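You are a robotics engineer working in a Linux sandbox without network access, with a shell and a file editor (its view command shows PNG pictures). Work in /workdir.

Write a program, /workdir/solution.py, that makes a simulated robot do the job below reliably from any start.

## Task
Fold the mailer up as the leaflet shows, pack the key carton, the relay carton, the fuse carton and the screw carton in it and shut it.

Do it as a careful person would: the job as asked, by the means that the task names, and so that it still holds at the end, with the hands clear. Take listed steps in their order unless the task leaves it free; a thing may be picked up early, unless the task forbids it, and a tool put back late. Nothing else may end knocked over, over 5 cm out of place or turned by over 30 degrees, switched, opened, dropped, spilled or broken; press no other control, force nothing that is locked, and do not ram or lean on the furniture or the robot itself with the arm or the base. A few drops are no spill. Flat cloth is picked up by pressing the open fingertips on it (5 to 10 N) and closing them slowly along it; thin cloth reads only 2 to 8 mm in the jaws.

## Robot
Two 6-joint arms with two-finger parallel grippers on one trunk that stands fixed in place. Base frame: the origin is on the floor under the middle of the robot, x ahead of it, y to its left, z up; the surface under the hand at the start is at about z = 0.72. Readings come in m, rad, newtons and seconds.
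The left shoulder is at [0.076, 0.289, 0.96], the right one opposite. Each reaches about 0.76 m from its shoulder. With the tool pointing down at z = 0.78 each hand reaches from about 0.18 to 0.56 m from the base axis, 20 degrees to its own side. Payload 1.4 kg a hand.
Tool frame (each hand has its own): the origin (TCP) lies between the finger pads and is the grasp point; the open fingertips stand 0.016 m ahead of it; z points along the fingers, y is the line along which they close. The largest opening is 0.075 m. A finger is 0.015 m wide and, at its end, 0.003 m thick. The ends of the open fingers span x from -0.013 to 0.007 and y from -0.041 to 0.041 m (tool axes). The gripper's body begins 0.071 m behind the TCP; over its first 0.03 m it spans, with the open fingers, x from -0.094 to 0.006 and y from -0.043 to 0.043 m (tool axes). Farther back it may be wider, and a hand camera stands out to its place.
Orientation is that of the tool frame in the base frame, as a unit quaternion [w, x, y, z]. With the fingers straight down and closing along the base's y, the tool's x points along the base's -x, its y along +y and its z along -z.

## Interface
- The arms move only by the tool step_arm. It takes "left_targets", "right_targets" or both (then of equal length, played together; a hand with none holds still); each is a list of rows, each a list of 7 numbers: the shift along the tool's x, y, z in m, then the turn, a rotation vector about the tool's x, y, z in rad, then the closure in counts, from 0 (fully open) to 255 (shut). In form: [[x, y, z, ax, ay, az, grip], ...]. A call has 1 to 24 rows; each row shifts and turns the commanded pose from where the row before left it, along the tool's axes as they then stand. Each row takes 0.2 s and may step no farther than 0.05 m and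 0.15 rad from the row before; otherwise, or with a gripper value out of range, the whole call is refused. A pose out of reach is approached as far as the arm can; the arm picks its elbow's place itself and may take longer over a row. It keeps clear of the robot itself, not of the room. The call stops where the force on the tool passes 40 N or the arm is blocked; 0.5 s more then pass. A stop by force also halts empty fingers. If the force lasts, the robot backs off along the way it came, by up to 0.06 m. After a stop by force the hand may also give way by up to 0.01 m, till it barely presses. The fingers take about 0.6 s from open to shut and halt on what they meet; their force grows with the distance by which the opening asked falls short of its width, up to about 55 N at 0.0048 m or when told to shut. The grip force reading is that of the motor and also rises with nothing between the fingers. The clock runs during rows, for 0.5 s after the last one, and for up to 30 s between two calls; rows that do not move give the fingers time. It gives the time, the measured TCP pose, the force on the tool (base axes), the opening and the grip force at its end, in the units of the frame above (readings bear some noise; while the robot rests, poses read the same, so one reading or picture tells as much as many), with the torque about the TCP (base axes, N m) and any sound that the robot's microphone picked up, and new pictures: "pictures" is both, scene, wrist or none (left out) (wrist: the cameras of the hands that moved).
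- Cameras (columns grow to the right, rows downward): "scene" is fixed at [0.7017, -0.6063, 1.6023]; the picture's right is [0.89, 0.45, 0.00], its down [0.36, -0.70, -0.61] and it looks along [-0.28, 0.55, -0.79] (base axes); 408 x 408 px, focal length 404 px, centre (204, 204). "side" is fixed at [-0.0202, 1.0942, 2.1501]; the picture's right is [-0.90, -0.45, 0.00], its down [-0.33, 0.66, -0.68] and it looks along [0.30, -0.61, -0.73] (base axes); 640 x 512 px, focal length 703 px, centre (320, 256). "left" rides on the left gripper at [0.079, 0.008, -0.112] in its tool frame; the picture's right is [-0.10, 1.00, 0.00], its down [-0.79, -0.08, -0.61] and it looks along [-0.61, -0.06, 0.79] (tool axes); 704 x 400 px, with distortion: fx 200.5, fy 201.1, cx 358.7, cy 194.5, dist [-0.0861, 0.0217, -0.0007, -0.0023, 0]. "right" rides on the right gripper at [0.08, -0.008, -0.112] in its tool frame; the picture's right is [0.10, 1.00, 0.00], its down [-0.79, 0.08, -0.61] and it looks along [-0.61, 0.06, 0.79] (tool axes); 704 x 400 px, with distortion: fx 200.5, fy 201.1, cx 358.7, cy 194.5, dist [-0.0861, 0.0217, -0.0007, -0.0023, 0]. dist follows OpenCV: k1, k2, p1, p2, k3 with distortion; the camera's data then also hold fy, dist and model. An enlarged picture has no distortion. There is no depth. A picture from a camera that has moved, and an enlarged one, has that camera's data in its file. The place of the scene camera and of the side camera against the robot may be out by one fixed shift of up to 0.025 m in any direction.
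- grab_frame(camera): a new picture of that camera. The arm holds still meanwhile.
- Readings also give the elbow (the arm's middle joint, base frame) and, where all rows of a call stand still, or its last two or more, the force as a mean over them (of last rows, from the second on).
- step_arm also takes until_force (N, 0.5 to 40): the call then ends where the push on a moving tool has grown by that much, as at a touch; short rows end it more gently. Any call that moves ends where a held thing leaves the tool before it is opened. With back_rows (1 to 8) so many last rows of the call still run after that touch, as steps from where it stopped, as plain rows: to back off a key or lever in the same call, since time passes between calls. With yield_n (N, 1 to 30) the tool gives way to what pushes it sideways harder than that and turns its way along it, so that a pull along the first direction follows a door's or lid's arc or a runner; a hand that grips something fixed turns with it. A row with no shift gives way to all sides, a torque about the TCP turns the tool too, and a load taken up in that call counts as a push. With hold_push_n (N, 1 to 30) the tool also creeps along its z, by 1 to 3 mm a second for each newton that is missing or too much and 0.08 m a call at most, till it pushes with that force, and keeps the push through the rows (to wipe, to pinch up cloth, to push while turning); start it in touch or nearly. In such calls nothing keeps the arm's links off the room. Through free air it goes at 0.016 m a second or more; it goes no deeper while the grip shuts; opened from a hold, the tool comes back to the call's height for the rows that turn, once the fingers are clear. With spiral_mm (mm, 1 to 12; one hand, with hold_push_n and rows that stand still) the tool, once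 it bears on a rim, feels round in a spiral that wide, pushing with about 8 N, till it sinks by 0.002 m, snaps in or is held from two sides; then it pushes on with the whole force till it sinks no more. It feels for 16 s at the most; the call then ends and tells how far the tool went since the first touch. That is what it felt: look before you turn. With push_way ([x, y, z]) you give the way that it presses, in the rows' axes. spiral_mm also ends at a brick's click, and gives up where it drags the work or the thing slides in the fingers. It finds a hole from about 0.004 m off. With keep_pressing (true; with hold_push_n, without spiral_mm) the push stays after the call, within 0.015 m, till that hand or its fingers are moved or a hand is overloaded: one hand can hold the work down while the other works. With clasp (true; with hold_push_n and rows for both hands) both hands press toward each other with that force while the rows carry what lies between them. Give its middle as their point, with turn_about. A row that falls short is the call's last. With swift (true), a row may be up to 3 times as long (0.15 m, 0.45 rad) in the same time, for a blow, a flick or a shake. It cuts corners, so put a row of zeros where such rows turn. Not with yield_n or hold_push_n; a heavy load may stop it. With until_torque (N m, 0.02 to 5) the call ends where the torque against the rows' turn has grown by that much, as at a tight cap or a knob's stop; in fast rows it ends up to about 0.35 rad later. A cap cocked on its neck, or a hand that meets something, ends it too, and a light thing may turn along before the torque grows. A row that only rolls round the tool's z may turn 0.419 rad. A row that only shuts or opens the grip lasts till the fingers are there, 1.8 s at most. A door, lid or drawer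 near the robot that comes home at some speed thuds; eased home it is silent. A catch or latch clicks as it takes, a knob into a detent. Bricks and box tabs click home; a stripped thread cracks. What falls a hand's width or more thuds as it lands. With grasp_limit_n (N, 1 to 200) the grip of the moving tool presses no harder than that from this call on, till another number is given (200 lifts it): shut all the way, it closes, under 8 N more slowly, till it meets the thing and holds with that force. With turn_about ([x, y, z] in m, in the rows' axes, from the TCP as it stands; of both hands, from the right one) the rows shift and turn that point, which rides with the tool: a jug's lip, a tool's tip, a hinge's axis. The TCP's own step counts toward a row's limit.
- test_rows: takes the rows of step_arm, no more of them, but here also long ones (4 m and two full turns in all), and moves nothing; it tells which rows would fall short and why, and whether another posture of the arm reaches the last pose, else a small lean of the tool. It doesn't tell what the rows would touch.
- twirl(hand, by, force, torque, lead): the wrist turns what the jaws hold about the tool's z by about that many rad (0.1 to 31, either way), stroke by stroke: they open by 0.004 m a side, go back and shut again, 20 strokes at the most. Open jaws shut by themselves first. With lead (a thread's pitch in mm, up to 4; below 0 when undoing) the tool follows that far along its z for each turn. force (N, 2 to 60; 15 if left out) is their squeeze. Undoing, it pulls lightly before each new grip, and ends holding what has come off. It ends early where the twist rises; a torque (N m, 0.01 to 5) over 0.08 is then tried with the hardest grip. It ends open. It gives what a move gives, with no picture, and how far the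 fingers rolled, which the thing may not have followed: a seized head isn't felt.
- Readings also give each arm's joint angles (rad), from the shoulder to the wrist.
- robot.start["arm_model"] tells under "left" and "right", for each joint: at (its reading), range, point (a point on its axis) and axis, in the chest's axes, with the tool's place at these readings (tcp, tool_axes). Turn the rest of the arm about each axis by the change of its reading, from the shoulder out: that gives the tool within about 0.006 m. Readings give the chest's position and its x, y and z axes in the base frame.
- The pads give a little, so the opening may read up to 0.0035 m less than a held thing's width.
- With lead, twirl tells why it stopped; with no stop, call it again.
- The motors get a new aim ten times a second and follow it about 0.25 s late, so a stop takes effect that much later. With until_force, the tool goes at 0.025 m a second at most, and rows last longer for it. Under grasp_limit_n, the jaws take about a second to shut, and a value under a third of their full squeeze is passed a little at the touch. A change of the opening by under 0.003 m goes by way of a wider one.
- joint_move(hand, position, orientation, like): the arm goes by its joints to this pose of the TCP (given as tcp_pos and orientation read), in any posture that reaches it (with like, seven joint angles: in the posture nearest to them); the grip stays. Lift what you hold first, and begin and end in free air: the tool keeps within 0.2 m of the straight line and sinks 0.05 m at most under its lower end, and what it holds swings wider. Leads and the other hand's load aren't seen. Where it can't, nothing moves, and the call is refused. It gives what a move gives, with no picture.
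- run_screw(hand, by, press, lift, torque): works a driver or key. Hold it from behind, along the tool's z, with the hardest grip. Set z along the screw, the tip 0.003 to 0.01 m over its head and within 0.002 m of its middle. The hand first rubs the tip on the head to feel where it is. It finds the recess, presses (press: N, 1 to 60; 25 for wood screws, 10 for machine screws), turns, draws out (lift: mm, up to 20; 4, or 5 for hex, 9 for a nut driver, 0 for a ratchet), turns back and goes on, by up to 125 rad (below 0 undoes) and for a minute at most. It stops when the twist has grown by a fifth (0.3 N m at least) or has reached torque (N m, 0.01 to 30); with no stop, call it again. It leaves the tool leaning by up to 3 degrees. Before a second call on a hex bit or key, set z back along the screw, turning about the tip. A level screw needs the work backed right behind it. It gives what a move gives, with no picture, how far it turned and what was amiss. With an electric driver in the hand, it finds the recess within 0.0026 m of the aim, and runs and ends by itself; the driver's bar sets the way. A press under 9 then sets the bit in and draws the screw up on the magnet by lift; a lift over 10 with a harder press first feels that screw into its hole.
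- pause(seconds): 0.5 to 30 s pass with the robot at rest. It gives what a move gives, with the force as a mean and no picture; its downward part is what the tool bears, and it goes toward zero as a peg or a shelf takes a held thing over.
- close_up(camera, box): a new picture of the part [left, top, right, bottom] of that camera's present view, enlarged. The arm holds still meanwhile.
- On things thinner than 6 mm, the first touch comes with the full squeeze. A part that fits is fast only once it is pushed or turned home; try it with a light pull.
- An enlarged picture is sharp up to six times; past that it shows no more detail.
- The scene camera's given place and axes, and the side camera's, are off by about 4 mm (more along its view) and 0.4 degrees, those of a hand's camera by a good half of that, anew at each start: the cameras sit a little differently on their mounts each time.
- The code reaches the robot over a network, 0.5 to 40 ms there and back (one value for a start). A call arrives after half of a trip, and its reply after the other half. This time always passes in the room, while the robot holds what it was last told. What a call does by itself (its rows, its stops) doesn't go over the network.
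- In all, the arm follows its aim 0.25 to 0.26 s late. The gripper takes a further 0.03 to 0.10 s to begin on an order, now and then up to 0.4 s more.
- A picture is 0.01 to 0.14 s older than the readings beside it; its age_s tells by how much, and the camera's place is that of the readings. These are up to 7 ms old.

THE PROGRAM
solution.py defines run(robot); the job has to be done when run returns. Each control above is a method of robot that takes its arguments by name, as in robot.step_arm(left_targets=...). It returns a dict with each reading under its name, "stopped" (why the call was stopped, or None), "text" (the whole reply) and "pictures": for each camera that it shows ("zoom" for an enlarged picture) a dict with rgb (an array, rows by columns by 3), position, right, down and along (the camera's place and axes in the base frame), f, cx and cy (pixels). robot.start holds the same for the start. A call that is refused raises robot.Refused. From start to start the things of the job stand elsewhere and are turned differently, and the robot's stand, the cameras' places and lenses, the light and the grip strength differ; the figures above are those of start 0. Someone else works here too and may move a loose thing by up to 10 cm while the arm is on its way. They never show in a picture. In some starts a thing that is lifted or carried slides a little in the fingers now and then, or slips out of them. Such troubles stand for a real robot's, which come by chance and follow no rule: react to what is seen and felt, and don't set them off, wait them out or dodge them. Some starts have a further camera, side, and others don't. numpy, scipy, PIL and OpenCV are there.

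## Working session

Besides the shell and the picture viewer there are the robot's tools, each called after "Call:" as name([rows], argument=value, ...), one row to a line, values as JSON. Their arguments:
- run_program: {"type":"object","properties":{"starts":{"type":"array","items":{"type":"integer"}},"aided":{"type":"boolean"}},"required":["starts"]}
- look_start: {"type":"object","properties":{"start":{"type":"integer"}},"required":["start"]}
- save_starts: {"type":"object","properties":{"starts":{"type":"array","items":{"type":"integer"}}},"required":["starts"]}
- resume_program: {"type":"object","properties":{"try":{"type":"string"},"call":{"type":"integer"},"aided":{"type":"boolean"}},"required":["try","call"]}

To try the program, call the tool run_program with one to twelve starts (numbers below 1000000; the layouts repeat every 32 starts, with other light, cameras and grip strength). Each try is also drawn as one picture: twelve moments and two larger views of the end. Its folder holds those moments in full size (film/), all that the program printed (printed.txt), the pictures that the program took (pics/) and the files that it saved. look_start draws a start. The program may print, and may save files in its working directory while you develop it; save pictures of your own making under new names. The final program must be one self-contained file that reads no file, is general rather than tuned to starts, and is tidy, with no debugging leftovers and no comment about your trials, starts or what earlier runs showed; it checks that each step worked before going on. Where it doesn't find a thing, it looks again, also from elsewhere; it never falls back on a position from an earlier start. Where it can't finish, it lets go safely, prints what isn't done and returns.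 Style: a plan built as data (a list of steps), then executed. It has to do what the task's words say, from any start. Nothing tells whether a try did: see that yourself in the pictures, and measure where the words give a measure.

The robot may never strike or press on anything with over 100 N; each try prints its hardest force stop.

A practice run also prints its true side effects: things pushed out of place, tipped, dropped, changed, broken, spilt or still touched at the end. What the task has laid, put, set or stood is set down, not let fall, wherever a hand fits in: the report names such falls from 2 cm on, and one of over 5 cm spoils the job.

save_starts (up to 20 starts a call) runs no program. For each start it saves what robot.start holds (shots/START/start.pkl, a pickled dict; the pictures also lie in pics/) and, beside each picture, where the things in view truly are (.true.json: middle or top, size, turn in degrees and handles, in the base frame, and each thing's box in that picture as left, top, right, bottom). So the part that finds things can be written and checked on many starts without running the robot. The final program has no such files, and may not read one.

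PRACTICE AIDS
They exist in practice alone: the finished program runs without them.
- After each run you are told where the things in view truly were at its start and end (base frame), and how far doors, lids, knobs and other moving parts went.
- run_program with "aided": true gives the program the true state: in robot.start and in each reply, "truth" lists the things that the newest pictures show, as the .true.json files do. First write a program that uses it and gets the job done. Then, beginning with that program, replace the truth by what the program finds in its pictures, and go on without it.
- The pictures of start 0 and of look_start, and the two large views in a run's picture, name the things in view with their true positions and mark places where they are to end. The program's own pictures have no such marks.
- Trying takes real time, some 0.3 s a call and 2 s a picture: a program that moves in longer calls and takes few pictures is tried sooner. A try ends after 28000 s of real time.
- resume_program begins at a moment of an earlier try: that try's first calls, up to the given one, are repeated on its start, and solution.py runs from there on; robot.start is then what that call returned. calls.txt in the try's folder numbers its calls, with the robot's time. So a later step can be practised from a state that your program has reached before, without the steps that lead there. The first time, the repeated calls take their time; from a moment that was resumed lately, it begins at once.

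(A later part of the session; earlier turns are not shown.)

View /tmp/m.png

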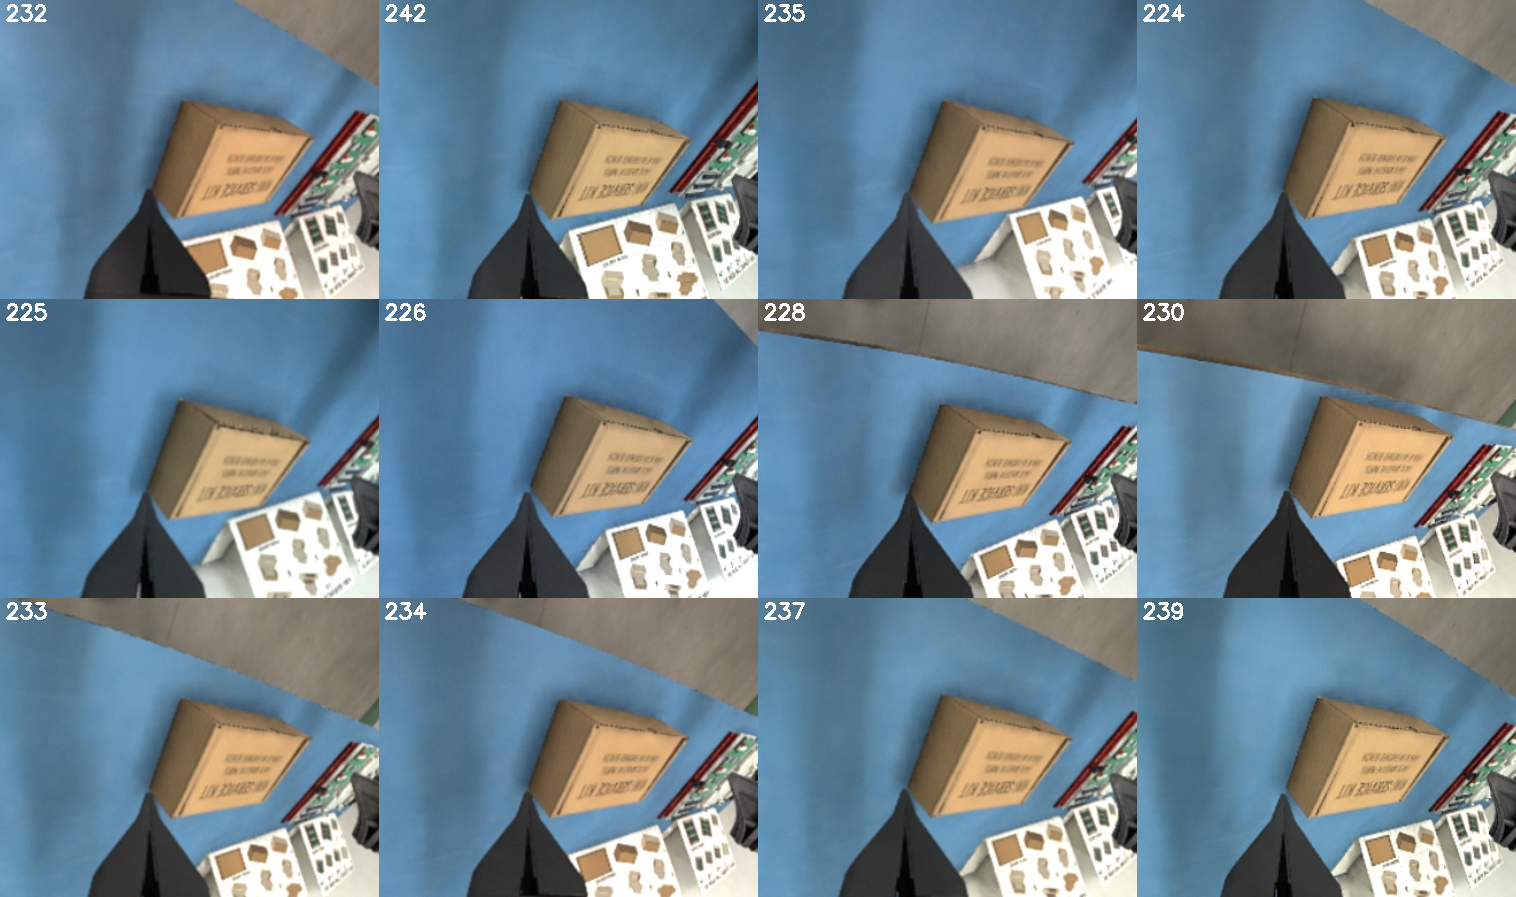

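View /workdir/runs/100_start242/film.png

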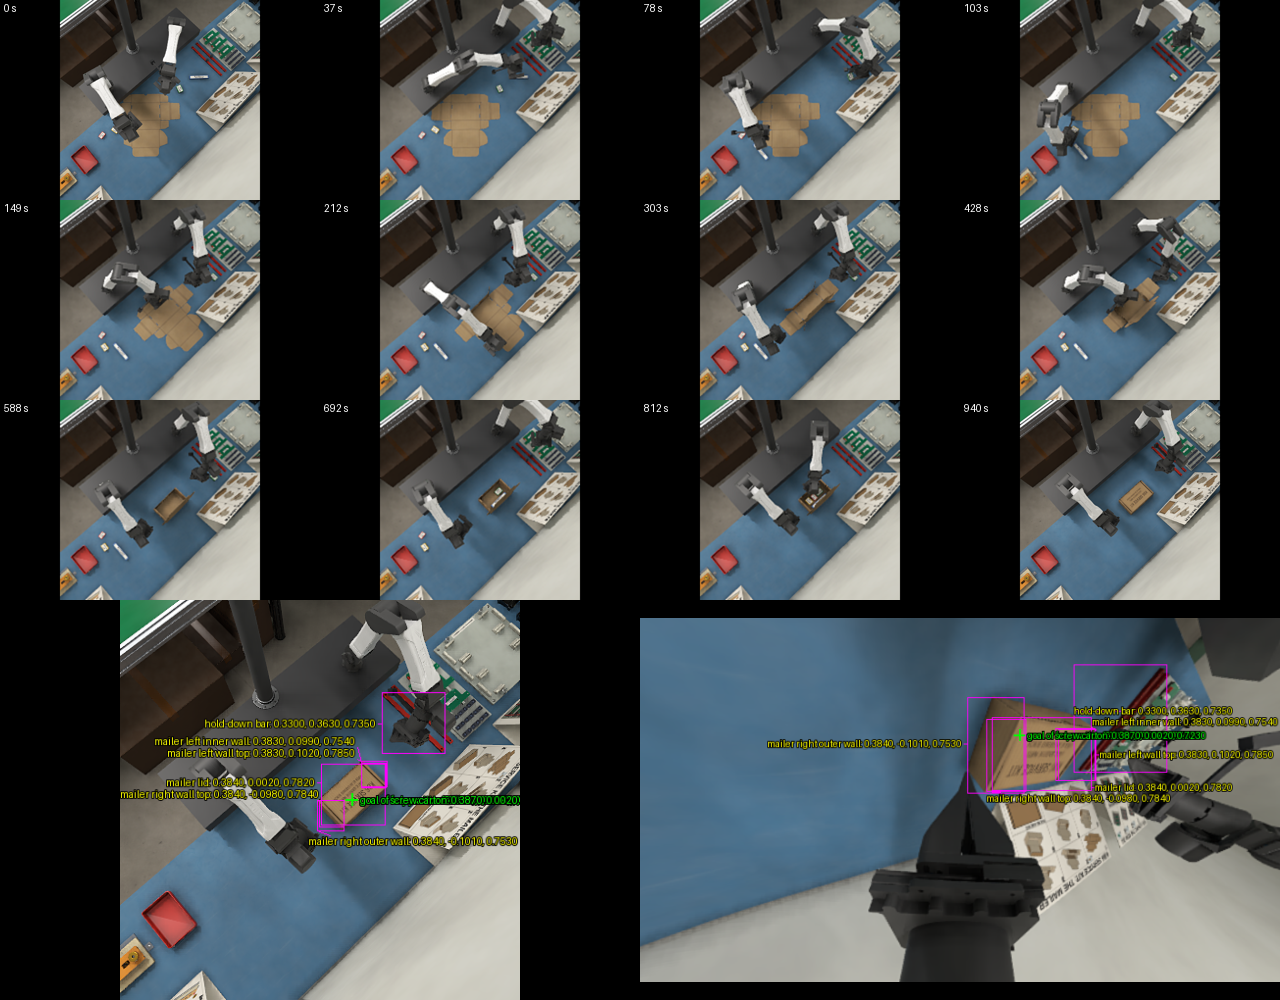

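Call:
run_program(starts=[240,241,244,246,247,248,249,250,252,253,231,236])

```text
start 240: the program ran to its end; ended at 728 s after 435 calls; force stops 0; side effects: none; picture: runs/101_start240/film.png
truly, at the start (base frame, m): mailer middle [0.346, -0.036, 0.721], turned -97.0 degrees; key carton middle [0.437, 0.283, 0.728], turned -136.0 degrees; mailer inside top [0.35, -0.036, 0.723], turned -97.0 degrees; relay carton middle [0.386, 0.44, 0.73], turned -121.0 degrees; fuse carton middle [0.222, -0.281, 0.728], turned 85.0 degrees; screw carton middle [0.35, -0.352, 0.728], turned 46.0 degrees; mailer left front ear middle [0.272, 0.102, 0.721], turned to -0.0 degrees (shut 90.0, open 0.0); mailer front wall middle [0.254, -0.024, 0.721], turned to 0.0 degrees (shut 90.0, open 0.0); mailer right outer wall middle [0.329, -0.17, 0.721], turned to 0.0 degrees (shut 90.0, open 0.0); mailer left outer wall middle [0.364, 0.098, 0.721], turned to 0.0 degrees (shut 90.0, open 0.0); mailer right wall top middle [0.325, -0.204, 0.721], turned to 0.0 degrees (shut 90.0, open 0.0); mailer right front ear middle [0.239, -0.15, 0.721], turned to -0.0 degrees (shut 90.0, open 0.0); mailer left wall top middle [0.368, 0.133, 0.721], turned to 0.0 degrees (shut 90.0, open 0.0); mailer right inner wall middle [0.32, -0.238, 0.721], turned to 0.0 degrees (shut 90.0, open 0.0); mailer left inner wall middle [0.373, 0.167, 0.721], turned to 0.0 degrees (shut 90.0, open 0.0); mailer right back ear middle [0.421, -0.174, 0.721], turned to 0.0 degrees (shut 90.0, open 0.0)
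truly, at the end (base frame, m): mailer middle [0.385, 0.102, 0.721], turned -89.0 degrees; key carton middle [0.404, 0.048, 0.767], turned 77.0 degrees; mailer inside top [0.389, 0.102, 0.723], turned -89.0 degrees; relay carton middle [0.386, 0.44, 0.73], turned -121.0 degrees; fuse carton middle [0.222, -0.281, 0.728], turned 85.0 degrees; screw carton middle [0.319, -0.396, 0.728], turned -88.0 degrees; mailer left wall top middle [0.383, 0.202, 0.784], turned to 92.9 degrees (shut 90.0, open 0.0); mailer left lid wing middle [0.451, 0.219, 0.845], turned to 0.0 degrees (shut 90.0, open 0.0); mailer left front ear middle [0.349, 0.201, 0.752], turned to 89.5 degrees (shut 90.0, open 0.0); mailer left outer wall middle [0.382, 0.205, 0.753], turned to 89.6 degrees (shut 90.0, open 0.0); mailer left inner wall middle [0.383, 0.198, 0.753], turned to 86.5 degrees (shut 90.0, open 0.0); mailer left back ear middle [0.418, 0.203, 0.753], turned to 89.5 degrees (shut 90.0, open 0.0); mailer lid middle [0.454, 0.103, 0.844], turned to -0.2 degrees (shut 90.0, open 0.0); mailer front wall middle [0.324, 0.1, 0.753], turned to 90.3 degrees (shut 90.0, open 0.0); mailer tuck flap middle [0.459, 0.103, 0.932], turned to 0.2 degrees (shut 90.0, open 0.0); mailer back wall middle [0.448, 0.103, 0.753], turned to 86.8 degrees (shut 90.0, open 0.0)
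truly, parts that move: mailer left front ear turns from 90 (shut) to 0 (open) degrees: -0 at the start, -67.3 to 172 on the way, 89.5 at the end; mailer front wall turns from 90 (shut) to 0 (open) degrees: 0 at the start, 0 to 158.9 on the way, 90.3 at the end; mailer right outer wall turns from 90 (shut) to 0 (open) degrees: 0 at the start, -1.1 to 90.4 on the way, 89.6 at the end; mailer left outer wall turns from 90 (shut) to 0 (open) degrees: 0 at the start, -2.6 to 90.5 on the way, 89.6 at the end; mailer right wall top turns from 90 (shut) to 0 (open) degrees: 0 at the start, -0.7 to 99.5 on the way, 93.6 at the end; mailer right front ear turns from 90 (shut) to 0 (open) degrees: -0 at the start, -67.3 to 172 on the way, 89.5 at the end; mailer left wall top turns from 90 (shut) to 0 (open) degrees: 0 at the start, -0.9 to 98.1 on the way, 92.9 at the end; mailer right inner wall turns from 90 (shut) to 0 (open) degrees: 0 at the start, -0.3 to 110.4 on the way, 85.7 at the end
Could not pack the key carton: the key carton is not seen
Could not pack the key carton: the key carton is not seen
Could not pack the key carton: the key carton is not seen
Could not pack the key carton: the key carton is not seen
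Could not pack the key carton: the key carton is not seen
Not done: pack the key carton; pack the relay carton; pack the fuse carton; pack the screw carton; fold the right wing; fold the left wing and the tuck flap; swing the lid down; press the lid shut

start 241: the program ran to its end; ended at 849 s after 470 calls; force stops 0; side effects: none; picture: runs/101_start241/film.png
truly, at the start (base frame, m): mailer middle [0.33, 0.034, 0.721], turned -76.0 degrees; key carton middle [0.226, 0.393, 0.728], turned -128.0 degrees; mailer inside top [0.334, 0.035, 0.723], turned -76.0 degrees; relay carton middle [0.368, 0.312, 0.73], turned 15.0 degrees; fuse carton middle [0.271, -0.353, 0.728], turned 94.0 degrees; screw carton middle [0.394, -0.31, 0.728], turned 10.0 degrees; mailer left back ear middle [0.389, 0.179, 0.721], turned to 0.0 degrees (shut 90.0, open 0.0); mailer left outer wall middle [0.298, 0.165, 0.721], turned to 0.0 degrees (shut 90.0, open 0.0); mailer left wall top middle [0.29, 0.199, 0.721], turned to 0.0 degrees (shut 90.0, open 0.0); mailer left inner wall middle [0.282, 0.232, 0.721], turned to 0.0 degrees (shut 90.0, open 0.0); mailer left lid wing middle [0.483, 0.19, 0.721], turned to 0.0 degrees (shut 90.0, open 0.0); mailer back wall middle [0.42, 0.056, 0.721], turned to -0.0 degrees (shut 90.0, open 0.0); mailer right front ear middle [0.271, -0.111, 0.721], turned to -0.0 degrees (shut 90.0, open 0.0); mailer left front ear middle [0.211, 0.136, 0.721], turned to -0.0 degrees (shut 90.0, open 0.0); mailer right wall top middle [0.37, -0.131, 0.721], turned to 0.0 degrees (shut 90.0, open 0.0); mailer right outer wall middle [0.361, -0.097, 0.721], turned to 0.0 degrees (shut 90.0, open 0.0)
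truly, at the end (base frame, m): mailer middle [0.391, -0.009, 0.721], turned -93.0 degrees; key carton middle [0.426, -0.007, 0.731], turned 88.0 degrees; mailer inside top [0.395, -0.01, 0.723], turned -93.0 degrees; relay carton middle [0.381, 0.035, 0.733], turned -91.0 degrees; fuse carton middle [0.378, -0.023, 0.731], turned 177.0 degrees; screw carton middle [0.376, -0.066, 0.731], turned -4.0 degrees; mailer left wall top middle [0.396, 0.091, 0.784], turned to 92.5 degrees (shut 90.0, open 0.0); mailer right wall top middle [0.386, -0.109, 0.785], turned to 89.4 degrees (shut 90.0, open 0.0); mailer left front ear middle [0.361, 0.092, 0.752], turned to 89.5 degrees (shut 90.0, open 0.0); mailer left outer wall middle [0.396, 0.094, 0.753], turned to 89.6 degrees (shut 90.0, open 0.0); mailer right outer wall middle [0.386, -0.113, 0.753], turned to 89.6 degrees (shut 90.0, open 0.0); mailer right front ear middle [0.351, -0.108, 0.752], turned to 89.5 degrees (shut 90.0, open 0.0); mailer left inner wall middle [0.395, 0.087, 0.753], turned to 86.8 degrees (shut 90.0, open 0.0); mailer right inner wall middle [0.386, -0.106, 0.754], turned to 90.0 degrees (shut 90.0, open 0.0); mailer right lid wing middle [0.387, -0.099, 0.759], turned to 94.6 degrees (shut 90.0, open 0.0); mailer left lid wing middle [0.395, 0.077, 0.759], turned to 103.3 degrees (shut 90.0, open 0.0)
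truly, parts that move: mailer left back ear turns from 90 (shut) to 0 (open) degrees: 0 at the start, -37.3 to 172 on the way, 89.6 at the end; mailer left outer wall turns from 90 (shut) to 0 (open) degrees: 0 at the start, -1.7 to 90.9 on the way, 89.6 at the end; mailer left wall top turns from 90 (shut) to 0 (open) degrees: 0 at the start, -0.8 to 98.2 on the way, 92.5 at the end; mailer left inner wall turns from 90 (shut) to 0 (open) degrees: 0 at the start, 0 to 111.4 on the way, 86.8 at the end; mailer left lid wing turns from 90 (shut) to 0 (open) degrees: 0 at the start, 0 to 172 on the way, 103.3 at the end; mailer back wall turns from 90 (shut) to 0 (open) degrees: -0 at the start, -0.1 to 160.9 on the way, 91.2 at the end; mailer right front ear turns from 90 (shut) to 0 (open) degrees: -0 at the start, -76 to 172 on the way, 89.5 at the end; mailer left front ear turns from 90 (shut) to 0 (open) degrees: -0 at the start, -76 to 172 on the way, 89.5 at the end
The mailer is folded, packed and shut.

start 244: the program ran to its end; ended at 876 s after 485 calls; force stops 0; side effects: none; picture: runs/101_start244/film.png
truly, at the start (base frame, m): mailer middle [0.415, -0.109, 0.721], turned -95.0 degrees; key carton middle [0.508, 0.243, 0.728], turned -76.0 degrees; mailer inside top [0.418, -0.109, 0.723], turned -95.0 degrees; relay carton middle [0.382, 0.231, 0.73], turned -84.0 degrees; fuse carton middle [0.47, -0.378, 0.728], turned -160.0 degrees; screw carton middle [0.551, -0.341, 0.728], turned 103.0 degrees; mailer left front ear middle [0.333, 0.025, 0.721], turned to -0.0 degrees (shut 90.0, open 0.0); mailer left wall top middle [0.428, 0.06, 0.721], turned to 0.0 degrees (shut 90.0, open 0.0); mailer left inner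 wall middle [0.431, 0.094, 0.721], turned to 0.0 degrees (shut 90.0, open 0.0); mailer left outer wall middle [0.425, 0.025, 0.721], turned to 0.0 degrees (shut 90.0, open 0.0); scrap tray middle [0.43, -0.565, 0.735], turned -90.0 degrees; mailer front wall middle [0.322, -0.102, 0.721], turned to 0.0 degrees (shut 90.0, open 0.0); mailer right inner wall middle [0.398, -0.313, 0.721], turned to 0.0 degrees (shut 90.0, open 0.0); mailer right wall top middle [0.401, -0.278, 0.721], turned to 0.0 degrees (shut 90.0, open 0.0); mailer left back ear middle [0.516, 0.01, 0.721], turned to 0.0 degrees (shut 90.0, open 0.0); mailer right front ear middle [0.313, -0.229, 0.721], turned to -0.0 degrees (shut 90.0, open 0.0)
truly, at the end (base frame, m): mailer middle [0.396, -0.015, 0.721], turned -91.0 degrees; key carton middle [0.429, -0.012, 0.731], turned -91.0 degrees; mailer inside top [0.4, -0.015, 0.723], turned -91.0 degrees; relay carton middle [0.384, 0.028, 0.733], turned -92.0 degrees; fuse carton middle [0.381, -0.023, 0.731], turned -1.0 degrees; screw carton middle [0.38, -0.069, 0.731], turned 2.0 degrees; mailer right wall top middle [0.394, -0.115, 0.784], turned to 91.9 degrees (shut 90.0, open 0.0); mailer left wall top middle [0.397, 0.085, 0.784], turned to 91.2 degrees (shut 90.0, open 0.0); mailer right front ear middle [0.36, -0.114, 0.752], turned to 89.5 degrees (shut 90.0, open 0.0); mailer left front ear middle [0.363, 0.086, 0.752], turned to 89.5 degrees (shut 90.0, open 0.0); mailer right outer wall middle [0.394, -0.118, 0.753], turned to 89.6 degrees (shut 90.0, open 0.0); mailer left outer wall middle [0.397, 0.089, 0.753], turned to 89.6 degrees (shut 90.0, open 0.0); mailer right inner wall middle [0.394, -0.111, 0.753], turned to 87.4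 degrees (shut 90.0, open 0.0); mailer left inner wall middle [0.397, 0.082, 0.753], turned to 88.1 degrees (shut 90.0, open 0.0); mailer right lid wing middle [0.394, -0.105, 0.759], turned to 94.8 degrees (shut 90.0, open 0.0); mailer left lid wing middle [0.397, 0.072, 0.759], turned to 103.2 degrees (shut 90.0, open 0.0)
truly, parts that move: mailer left front ear turns from 90 (shut) to 0 (open) degrees: -0 at the start, -73.3 to 171.9 on the way, 89.5 at the end; mailer left wall top turns from 90 (shut) to 0 (open) degrees: 0 at the start, -0.8 to 98.9 on the way, 91.2 at the end; mailer left inner wall turns from 90 (shut) to 0 (open) degrees: 0 at the start, 0 to 111.3 on the way, 88.1 at the end; mailer left outer wall turns from 90 (shut) to 0 (open) degrees: 0 at the start, -1.5 to 90.9 on the way, 89.6 at the end; mailer front wall turns from 90 (shut) to 0 (open) degrees: 0 at the start, 0 to 160.2 on the way, 89.1 at the end; mailer right inner wall turns from 90 (shut) to 0 (open) degrees: 0 at the start, -0.3 to 111.2 on the way, 87.4 at the end; mailer right wall top turns from 90 (shut) to 0 (open) degrees: 0 at the start, -0.7 to 99.3 on the way, 91.9 at the end; mailer left back ear turns from 90 (shut) to 0 (open) degrees: 0 at the start, -47.1 to 172 on the way, 89.9 at the end
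The mailer is folded, packed and shut.

start 246: the program ran to its end; ended at 878 s after 492 calls; force stops 0; side effects: none; picture: runs/101_start246/film.png
truly, at the start (base frame, m): mailer middle [0.328, -0.035, 0.721], turned -109.0 degrees; key carton middle [0.324, 0.315, 0.728], turned -84.0 degrees; mailer inside top [0.332, -0.036, 0.723], turned -109.0 degrees; relay carton middle [0.47, 0.214, 0.73], turned -179.0 degrees; fuse carton middle [0.32, -0.379, 0.728], turned 5.0 degrees; screw carton middle [0.441, -0.327, 0.728], turned 173.0 degrees; mailer left outer wall middle [0.372, 0.093, 0.721], turned to 0.0 degrees (shut 90.0, open 0.0); mailer left front ear middle [0.283, 0.116, 0.721], turned to -0.0 degrees (shut 90.0, open 0.0); mailer left wall top middle [0.383, 0.126, 0.721], turned to 0.0 degrees (shut 90.0, open 0.0); mailer left inner wall middle [0.394, 0.159, 0.721], turned to 0.0 degrees (shut 90.0, open 0.0); mailer front wall middle [0.241, -0.005, 0.721], turned to 0.0 degrees (shut 90.0, open 0.0); mailer left back ear middle [0.456, 0.056, 0.721], turned to 0.0 degrees (shut 90.0, open 0.0); mailer right outer wall middle [0.285, -0.162, 0.721], turned to 0.0 degrees (shut 90.0, open 0.0); mailer right wall top middle [0.274, -0.195, 0.721], turned to 0.0 degrees (shut 90.0, open 0.0); mailer right inner wall middle [0.263, -0.228, 0.721], turned to 0.0 degrees (shut 90.0, open 0.0); mailer back wall middle [0.417, -0.065, 0.721], turned to -0.0 degrees (shut 90.0, open 0.0)
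truly, at the end (base frame, m): mailer middle [0.393, -0.001, 0.721], turned -89.0 degrees; key carton middle [0.429, 0.003, 0.731], turned 95.0 degrees; mailer inside top [0.397, -0.001, 0.723], turned -89.0 degrees; relay carton middle [0.378, 0.042, 0.733], turned 92.0 degrees; fuse carton middle [0.381, -0.01, 0.731], turned 1.0 degrees; screw carton middle [0.381, -0.057, 0.731], turned -178.0 degrees; mailer left wall top middle [0.391, 0.099, 0.784], turned to 91.9 degrees (shut 90.0, open 0.0); mailer right wall top middle [0.396, -0.102, 0.784], turned to 91.8 degrees (shut 90.0, open 0.0); mailer left front ear middle [0.356, 0.098, 0.752], turned to 89.5 degrees (shut 90.0, open 0.0); mailer left outer wall middle [0.39, 0.102, 0.753], turned to 89.6 degrees (shut 90.0, open 0.0); mailer right front ear middle [0.361, -0.102, 0.752], turned to 89.5 degrees (shut 90.0, open 0.0); mailer right outer wall middle [0.396, -0.105, 0.753], turned to 89.6 degrees (shut 90.0, open 0.0); mailer left inner wall middle [0.391, 0.095, 0.753], turned to 87.5 degrees (shut 90.0, open 0.0); mailer right inner wall middle [0.395, -0.098, 0.753], turned to 87.5 degrees (shut 90.0, open 0.0); mailer right lid wing middle [0.395, -0.091, 0.759], turned to 95.0 degrees (shut 90.0, open 0.0); mailer left lid wing middle [0.391, 0.085, 0.759], turned to 103.3 degrees (shut 90.0, open 0.0)
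truly, parts that move: mailer left outer wall turns from 90 (shut) to 0 (open) degrees: 0 at the start, -2.4 to 90.5 on the way, 89.6 at the end; mailer left front ear turns from 90 (shut) to 0 (open) degrees: -0 at the start, -69.6 to 172 on the way, 89.5 at the end; mailer left wall top turns from 90 (shut) to 0 (open) degrees: 0 at the start, -0.8 to 98.8 on the way, 91.9 at the end; mailer left inner wall turns from 90 (shut) to 0 (open) degrees: 0 at the start, 0 to 111.1 on the way, 87.5 at the end; mailer front wall turns from 90 (shut) to 0 (open) degrees: 0 at the start, 0 to 159.4 on the way, 89.1 at the end; mailer left back ear turns from 90 (shut) to 0 (open) degrees: 0 at the start, -33.8 to 168 on the way, 89.8 at the end; mailer right outer wall turns from 90 (shut) to 0 (open) degrees: 0 at the start, -1.2 to 90.4 on the way, 89.6 at the end; mailer right wall top turns from 90 (shut) to 0 (open) degrees: 0 at the start, -0.7 to 98.8 on the way, 91.8 at the end
The mailer is folded, packed and shut.

start 247: the program ran to its end; ended at 821 s after 446 calls; force stops 0; side effects: none; picture: runs/101_start247/film.png
truly, at the start (base frame, m): mailer middle [0.384, -0.185, 0.721], turned -110.0 degrees; key carton middle [0.434, 0.208, 0.728], turned 2.0 degrees; mailer inside top [0.388, -0.186, 0.723], turned -110.0 degrees; relay carton middle [0.483, 0.127, 0.73], turned -94.0 degrees; fuse carton middle [0.299, -0.467, 0.728], turned -60.0 degrees; screw carton middle [0.48, -0.444, 0.728], turned 113.0 degrees; hold-down bar middle [0.43, 0.463, 0.735], turned -90.0 degrees; hold-down bar middle [0.43, 0.508, 0.735], turned -90.0 degrees; display circuit board middle [0.391, 0.619, 0.738], turned -89.0 degrees; display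 circuit board middle [0.469, 0.619, 0.738], turned -91.0 degrees; display circuit board middle [0.313, 0.619, 0.738], turned -91.0 degrees; foam parts rest middle [0.44, 0.618, 0.727], turned -90.0 degrees; mailer right wall top middle [0.326, -0.345, 0.721], turned to 0.0 degrees (shut 90.0, open 0.0); mailer right outer wall middle [0.338, -0.312, 0.721], turned to 0.0 degrees (shut 90.0, open 0.0); mailer right inner wall middle [0.315, -0.377, 0.721], turned to 0.0 degrees (shut 90.0, open 0.0); rubber key strip middle [0.525, 0.62, 0.735], turned -89.0 degrees
truly, at the end (base frame, m): mailer middle [0.384, -0.013, 0.721], turned -92.0 degrees; key carton middle [0.421, -0.014, 0.731], turned -92.0 degrees; mailer inside top [0.388, -0.014, 0.723], turned -92.0 degrees; relay carton middle [0.374, 0.028, 0.733], turned 87.0 degrees; fuse carton middle [0.373, -0.02, 0.731], turned -2.0 degrees; screw carton middle [0.37, -0.064, 0.731], turned 179.0 degrees; mailer right wall top middle [0.38, -0.114, 0.784], turned to 91.8 degrees (shut 90.0, open 0.0); mailer left wall top middle [0.388, 0.087, 0.784], turned to 92.1 degrees (shut 90.0, open 0.0); mailer left front ear middle [0.353, 0.088, 0.752], turned to 89.5 degrees (shut 90.0, open 0.0); mailer left outer wall middle [0.388, 0.09, 0.753], turned to 89.6 degrees (shut 90.0, open 0.0); mailer right outer wall middle [0.38, -0.117, 0.753], turned to 89.6 degrees (shut 90.0, open 0.0); mailer left inner wall middle [0.388, 0.083, 0.753], turned to 87.2 degrees (shut 90.0, open 0.0); mailer right inner wall middle [0.38, -0.11, 0.753], turned to 87.5 degrees (shut 90.0, open 0.0); mailer right lid wing middle [0.381, -0.104, 0.759], turned to 94.0 degrees (shut 90.0, open 0.0); mailer left lid wing middle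 [0.387, 0.073, 0.759], turned to 103.3 degrees (shut 90.0, open 0.0); mailer right back ear middle [0.414, -0.115, 0.751], turned to 89.6 degrees (shut 90.0, open 0.0)
truly, parts that move: mailer right wall top turns from 90 (shut) to 0 (open) degrees: 0 at the start, -0.8 to 98.6 on the way, 91.8 at the end; mailer right outer wall turns from 90 (shut) to 0 (open) degrees: 0 at the start, -0.8 to 90.4 on the way, 89.6 at the end; mailer right inner wall turns from 90 (shut) to 0 (open) degrees: 0 at the start, -0.3 to 110 on the way, 87.5 at the end; mailer left front ear turns from 90 (shut) to 0 (open) degrees: -0 at the start, -76.8 to 171.9 on the way, 89.5 at the end; mailer right back ear turns from 90 (shut) to 0 (open) degrees: 0 at the start, -74.1 to 172 on the way, 89.6 at the end; mailer left inner wall turns from 90 (shut) to 0 (open) degrees: 0 at the start, 0 to 110.5 on the way, 87.2 at the end; mailer right front ear turns from 90 (shut) to 0 (open) degrees: -0 at the start, -76.8 to 172 on the way, 89.5 at the end; mailer left wall top turns from 90 (shut) to 0 (open) degrees: 0 at the start, -0.8 to 97.9 on the way, 92.1 at the end
The mailer is folded, packed and shut.

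start 248: the program ran to its end; ended at 862 s after 477 calls; force stops 0; side effects: none; picture: runs/101_start248/film.png
truly, at the start (base frame, m): mailer middle [0.31, 0.035, 0.721], turned -117.0 degrees; key carton middle [0.337, 0.386, 0.728], turned -5.0 degrees; mailer inside top [0.313, 0.033, 0.723], turned -117.0 degrees; relay carton middle [0.296, 0.287, 0.73], turned 67.0 degrees; fuse carton middle [0.255, -0.37, 0.728], turned 136.0 degrees; screw carton middle [0.275, -0.276, 0.728], turned -2.0 degrees; mailer right back ear middle [0.333, -0.12, 0.721], turned to 0.0 degrees (shut 90.0, open 0.0); mailer left front ear middle [0.286, 0.19, 0.721], turned to -0.0 degrees (shut 90.0, open 0.0); mailer left wall top middle [0.387, 0.186, 0.721], turned to 0.0 degrees (shut 90.0, open 0.0); mailer right lid wing middle [0.422, -0.152, 0.721], turned to 0.0 degrees (shut 90.0, open 0.0); mailer left outer wall middle [0.371, 0.155, 0.721], turned to 0.0 degrees (shut 90.0, open 0.0); mailer left inner wall middle [0.403, 0.217, 0.721], turned to 0.0 degrees (shut 90.0, open 0.0); mailer back wall middle [0.393, -0.008, 0.721], turned to -0.0 degrees (shut 90.0, open 0.0); mailer lid middle [0.474, -0.049, 0.721], turned to -0.0 degrees (shut 90.0, open 0.0); mailer right outer wall middle [0.248, -0.085, 0.721], turned to 0.0 degrees (shut 90.0, open 0.0); mailer right wall top middle [0.232, -0.116, 0.721], turned to 0.0 degrees (shut 90.0, open 0.0)
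truly, at the end (base frame, m): mailer middle [0.386, -0.008, 0.721], turned -92.0 degrees; key carton middle [0.421, -0.004, 0.731], turned -91.0 degrees; relay carton middle [0.377, 0.04, 0.733], turned -94.0 degrees; fuse carton middle [0.374, -0.019, 0.731], turned 177.0 degrees; screw carton middle [0.372, -0.061, 0.731], turned -2.0 degrees; mailer right wall top middle [0.381, -0.108, 0.784], turned to 92.1 degrees (shut 90.0, open 0.0); mailer left wall top middle [0.39, 0.092, 0.784], turned to 91.7 degrees (shut 90.0, open 0.0); mailer left front ear middle [0.355, 0.094, 0.752], turned to 89.5 degrees (shut 90.0, open 0.0); mailer right outer wall middle [0.381, -0.111, 0.753], turned to 89.6 degrees (shut 90.0, open 0.0); mailer left outer wall middle [0.39, 0.096, 0.753], turned to 89.6 degrees (shut 90.0, open 0.0); mailer right inner wall middle [0.381, -0.104, 0.753], turned to 87.3 degrees (shut 90.0, open 0.0); mailer left inner wall middle [0.39, 0.089, 0.753], turned to 87.6 degrees (shut 90.0, open 0.0); mailer right lid wing middle [0.382, -0.097, 0.759], turned to 95.5 degrees (shut 90.0, open 0.0); mailer left lid wing middle [0.389, 0.079, 0.759], turned to 103.3 degrees (shut 90.0, open 0.0); mailer right back ear middle [0.415, -0.109, 0.751], turned to 89.6 degrees (shut 90.0, open 0.0); mailer left back ear middle [0.423, 0.091, 0.751], turned to 89.6 degrees (shut 90.0, open 0.0)
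truly, parts that move: mailer right back ear turns from 90 (shut) to 0 (open) degrees: 0 at the start, -63.9 to 172 on the way, 89.6 at the end; mailer left front ear turns from 90 (shut) to 0 (open) degrees: -0 at the start, -71.6 to 172 on the way, 89.5 at the end; mailer left wall top turns from 90 (shut) to 0 (open) degrees: 0 at the start, -0.8 to 98.7 on the way, 91.7 at the end; mailer right lid wing turns from 90 (shut) to 0 (open) degrees: 0 at the start, -18.4 to 172 on the way, 95.5 at the end; mailer left outer wall turns from 90 (shut) to 0 (open) degrees: 0 at the start, -2.2 to 90.5 on the way, 89.6 at the end; mailer left inner wall turns from 90 (shut) to 0 (open) degrees: 0 at the start, 0 to 109.9 on the way, 87.6 at the end; mailer back wall turns from 90 (shut) to 0 (open) degrees: -0 at the start, -0.1 to 158.9 on the way, 91.2 at the end; mailer lid turns from 90 (shut) to 0 (open) degrees: -0 at the start, -9.6 to 91 on the way, 91 at the end
The mailer is folded, packed and shut.

start 249: the program ran to its end; ended at 853 s after 472 calls; force stops 0; side effects: none; picture: runs/101_start249/film.png
truly, at the start (base frame, m): mailer middle [0.407, 0.008, 0.721], turned -116.0 degrees; key carton middle [0.372, 0.345, 0.728], turned -117.0 degrees; mailer inside top [0.411, 0.007, 0.723], turned -116.0 degrees; relay carton middle [0.558, 0.313, 0.73], turned -175.0 degrees; fuse carton middle [0.379, -0.254, 0.728], turned -26.0 degrees; screw carton middle [0.494, -0.337, 0.728], turned -73.0 degrees; mailer right wall top middle [0.332, -0.144, 0.721], turned to 0.0 degrees (shut 90.0, open 0.0); mailer right outer wall middle [0.348, -0.113, 0.721], turned to 0.0 degrees (shut 90.0, open 0.0); mailer right inner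 wall middle [0.317, -0.175, 0.721], turned to 0.0 degrees (shut 90.0, open 0.0); mailer right front ear middle [0.269, -0.065, 0.721], turned to -0.0 degrees (shut 90.0, open 0.0); mailer right back ear middle [0.433, -0.146, 0.721], turned to 0.0 degrees (shut 90.0, open 0.0); mailer front wall middle [0.324, 0.049, 0.721], turned to 0.0 degrees (shut 90.0, open 0.0); hold-down bar middle [0.43, 0.513, 0.735], turned -90.0 degrees; mailer back wall middle [0.491, -0.033, 0.721], turned to -0.0 degrees (shut 90.0, open 0.0); display circuit board middle [0.313, 0.669, 0.738], turned -91.0 degrees; hold-down bar middle [0.43, 0.558, 0.735], turned -90.0 degrees
truly, at the end (base frame, m): mailer middle [0.388, -0.013, 0.721], turned -92.0 degrees; key carton middle [0.426, -0.014, 0.731], turned 88.0 degrees; mailer inside top [0.392, -0.013, 0.723], turned -92.0 degrees; relay carton middle [0.379, 0.032, 0.733], turned 88.0 degrees; fuse carton middle [0.379, -0.021, 0.731], turned -2.0 degrees; screw carton middle [0.376, -0.066, 0.731], turned -2.0 degrees; mailer left wall top middle [0.391, 0.087, 0.784], turned to 91.8 degrees (shut 90.0, open 0.0); mailer right wall top middle [0.385, -0.114, 0.784], turned to 91.9 degrees (shut 90.0, open 0.0); mailer left front ear middle [0.357, 0.088, 0.752], turned to 89.6 degrees (shut 90.0, open 0.0); mailer left outer wall middle [0.391, 0.09, 0.753], turned to 89.6 degrees (shut 90.0, open 0.0); mailer right front ear middle [0.35, -0.112, 0.752], turned to 89.5 degrees (shut 90.0, open 0.0); mailer right outer wall middle [0.385, -0.117, 0.753], turned to 89.6 degrees (shut 90.0, open 0.0); mailer left inner wall middle [0.391, 0.083, 0.753], turned to 87.6 degrees (shut 90.0, open 0.0); mailer right inner wall middle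 [0.385, -0.11, 0.753], turned to 87.5 degrees (shut 90.0, open 0.0); mailer left lid wing middle [0.391, 0.073, 0.759], turned to 103.3 degrees (shut 90.0, open 0.0); mailer left back ear middle [0.425, 0.086, 0.751], turned to 89.6 degrees (shut 90.0, open 0.0)
truly, parts that move: mailer right wall top turns from 90 (shut) to 0 (open) degrees: 0 at the start, -0.8 to 99 on the way, 91.9 at the end; mailer right outer wall turns from 90 (shut) to 0 (open) degrees: 0 at the start, -1.2 to 90.4 on the way, 89.6 at the end; mailer right inner wall turns from 90 (shut) to 0 (open) degrees: 0 at the start, -0.3 to 111.8 on the way, 87.5 at the end; mailer right front ear turns from 90 (shut) to 0 (open) degrees: -0 at the start, -76.9 to 172 on the way, 89.5 at the end; mailer right back ear turns from 90 (shut) to 0 (open) degrees: 0 at the start, -73.6 to 172 on the way, 89.6 at the end; mailer front wall turns from 90 (shut) to 0 (open) degrees: 0 at the start, 0 to 161 on the way, 89 at the end; mailer back wall turns from 90 (shut) to 0 (open) degrees: -0 at the start, -0.1 to 161.1 on the way, 90 at the end; mailer left front ear turns from 90 (shut) to 0 (open) degrees: -0 at the start, -76.9 to 172 on the way, 89.6 at the end
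The mailer is folded, packed and shut.

start 250: the program ran to its end; ended at 807 s after 442 calls; force stops 0; side effects: none; picture: runs/101_start250/film.png
truly, at the start (base frame, m): mailer middle [0.355, 0.025, 0.721], turned -106.0 degrees; key carton middle [0.499, 0.452, 0.728], turned 132.0 degrees; mailer inside top [0.359, 0.024, 0.723], turned -106.0 degrees; relay carton middle [0.342, 0.319, 0.73], turned -81.0 degrees; fuse carton middle [0.426, -0.242, 0.728], turned -170.0 degrees; screw carton middle [0.311, -0.264, 0.728], turned -131.0 degrees; mailer left front ear middle [0.302, 0.173, 0.721], turned to -0.0 degrees (shut 90.0, open 0.0); mailer left wall top middle [0.402, 0.188, 0.721], turned to 0.0 degrees (shut 90.0, open 0.0); mailer left inner wall middle [0.412, 0.221, 0.721], turned to 0.0 degrees (shut 90.0, open 0.0); mailer left outer wall middle [0.393, 0.155, 0.721], turned to 0.0 degrees (shut 90.0, open 0.0); mailer right outer wall middle [0.318, -0.105, 0.721], turned to 0.0 degrees (shut 90.0, open 0.0); mailer right wall top middle [0.308, -0.138, 0.721], turned to 0.0 degrees (shut 90.0, open 0.0); mailer right inner wall middle [0.298, -0.171, 0.721], turned to 0.0 degrees (shut 90.0, open 0.0); mailer right front ear middle [0.232, -0.072, 0.721], turned to -0.0 degrees (shut 90.0, open 0.0); mailer right back ear middle [0.408, -0.123, 0.721], turned to 0.0 degrees (shut 90.0, open 0.0); mailer left back ear middle [0.479, 0.122, 0.721], turned to 0.0 degrees (shut 90.0, open 0.0)
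truly, at the end (base frame, m): mailer middle [0.385, -0.01, 0.721], turned -90.0 degrees; key carton middle [0.424, -0.005, 0.731], turned 92.0 degrees; mailer inside top [0.389, -0.01, 0.723], turned -90.0 degrees; relay carton middle [0.374, 0.038, 0.733], turned -90.0 degrees; fuse carton middle [0.373, -0.016, 0.731], turned 0.0 degrees; screw carton middle [0.373, -0.063, 0.731], turned -178.0 degrees; mailer left wall top middle [0.385, 0.09, 0.784], turned to 91.3 degrees (shut 90.0, open 0.0); mailer right wall top middle [0.386, -0.11, 0.784], turned to 92.1 degrees (shut 90.0, open 0.0); mailer left outer wall middle [0.385, 0.093, 0.753], turned to 89.6 degrees (shut 90.0, open 0.0); mailer left front ear middle [0.35, 0.09, 0.752], turned to 89.5 degrees (shut 90.0, open 0.0); mailer right front ear middle [0.352, -0.11, 0.752], turned to 89.5 degrees (shut 90.0, open 0.0); mailer right outer wall middle [0.386, -0.114, 0.753], turned to 89.6 degrees (shut 90.0, open 0.0); mailer left inner wall middle [0.385, 0.086, 0.753], turned to 88.0 degrees (shut 90.0, open 0.0); mailer left lid wing middle [0.385, 0.077, 0.759], turned to 103.3 degrees (shut 90.0, open 0.0); mailer right inner wall middle [0.386, -0.106, 0.753], turned to 87.2 degrees (shut 90.0, open 0.0); mailer right lid wing middle [0.386, -0.1, 0.759], turned to 94.7 degrees (shut 90.0, open 0.0)
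truly, parts that move: mailer left front ear turns from 90 (shut) to 0 (open) degrees: -0 at the start, -78.1 to 172 on the way, 89.5 at the end; mailer left wall top turns from 90 (shut) to 0 (open) degrees: 0 at the start, -0.8 to 97.7 on the way, 91.3 at the end; mailer left inner wall turns from 90 (shut) to 0 (open) degrees: 0 at the start, 0 to 111.2 on the way, 88 at the end; mailer left outer wall turns from 90 (shut) to 0 (open) degrees: 0 at the start, -1 to 90.4 on the way, 89.6 at the end; mailer right outer wall turns from 90 (shut) to 0 (open) degrees: 0 at the start, -1.4 to 90.4 on the way, 89.6 at the end; mailer right wall top turns from 90 (shut) to 0 (open) degrees: 0 at the start, -0.7 to 99 on the way, 92.1 at the end; mailer right inner wall turns from 90 (shut) to 0 (open) degrees: 0 at the start, 0 to 108.5 on the way, 87.2 at the end; mailer right front ear turns from 90 (shut) to 0 (open) degrees: -0 at the start, -78.1 to 172 on the way, 89.5 at the end
The mailer is folded, packed and shut.

start 252: the program ran to its end; ended at 883 s after 494 calls; force stops 0; side effects: none; picture: runs/101_start252/film.png
truly, at the start (base frame, m): mailer middle [0.373, -0.12, 0.721], turned -91.0 degrees; key carton middle [0.305, 0.154, 0.728], turned -101.0 degrees; mailer inside top [0.377, -0.12, 0.723], turned -91.0 degrees; relay carton middle [0.5, 0.094, 0.73], turned -6.0 degrees; fuse carton middle [0.466, -0.332, 0.728], turned -17.0 degrees; screw carton middle [0.334, -0.416, 0.728], turned -169.0 degrees; mailer right outer wall middle [0.371, -0.255, 0.721], turned to 0.0 degrees (shut 90.0, open 0.0); mailer right front ear middle [0.28, -0.246, 0.721], turned to -0.0 degrees (shut 90.0, open 0.0); mailer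 right wall top middle [0.371, -0.29, 0.721], turned to 0.0 degrees (shut 90.0, open 0.0); mailer right inner wall middle [0.37, -0.324, 0.721], turned to 0.0 degrees (shut 90.0, open 0.0); mailer left front ear middle [0.283, 0.009, 0.721], turned to -0.0 degrees (shut 90.0, open 0.0); mailer right back ear middle [0.463, -0.249, 0.721], turned to 0.0 degrees (shut 90.0, open 0.0); mailer left outer wall middle [0.375, 0.015, 0.721], turned to 0.0 degrees (shut 90.0, open 0.0); mailer left wall top middle [0.376, 0.05, 0.721], turned to 0.0 degrees (shut 90.0, open 0.0); mailer front wall middle [0.28, -0.119, 0.721], turned to 0.0 degrees (shut 90.0, open 0.0); mailer left inner wall middle [0.376, 0.084, 0.721], turned to 0.0 degrees (shut 90.0, open 0.0)
truly, at the end (base frame, m): mailer middle [0.387, -0.004, 0.721], turned -90.0 degrees; key carton middle [0.424, -0.003, 0.731], turned -88.0 degrees; mailer inside top [0.391, -0.004, 0.723], turned -90.0 degrees; relay carton middle [0.377, 0.039, 0.733], turned -90.0 degrees; fuse carton middle [0.378, -0.012, 0.731], turned 0.0 degrees; screw carton middle [0.373, -0.059, 0.731], turned 1.0 degrees; mailer right wall top middle [0.387, -0.104, 0.784], turned to 92.6 degrees (shut 90.0, open 0.0); mailer left wall top middle [0.386, 0.096, 0.785], turned to 88.3 degrees (shut 90.0, open 0.0); mailer right outer wall middle [0.387, -0.108, 0.753], turned to 89.6 degrees (shut 90.0, open 0.0); mailer left front ear middle [0.352, 0.096, 0.752], turned to 89.5 degrees (shut 90.0, open 0.0); mailer right front ear middle [0.353, -0.104, 0.752], turned to 89.5 degrees (shut 90.0, open 0.0); mailer left outer wall middle [0.386, 0.099, 0.753], turned to 89.6 degrees (shut 90.0, open 0.0); mailer right inner wall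 middle [0.387, -0.101, 0.753], turned to 86.8 degrees (shut 90.0, open 0.0); mailer left inner wall middle [0.386, 0.092, 0.754], turned to 91.0 degrees (shut 90.0, open 0.0); mailer right lid wing middle [0.388, -0.094, 0.759], turned to 95.0 degrees (shut 90.0, open 0.0); mailer left lid wing middle [0.387, 0.082, 0.759], turned to 103.3 degrees (shut 90.0, open 0.0)
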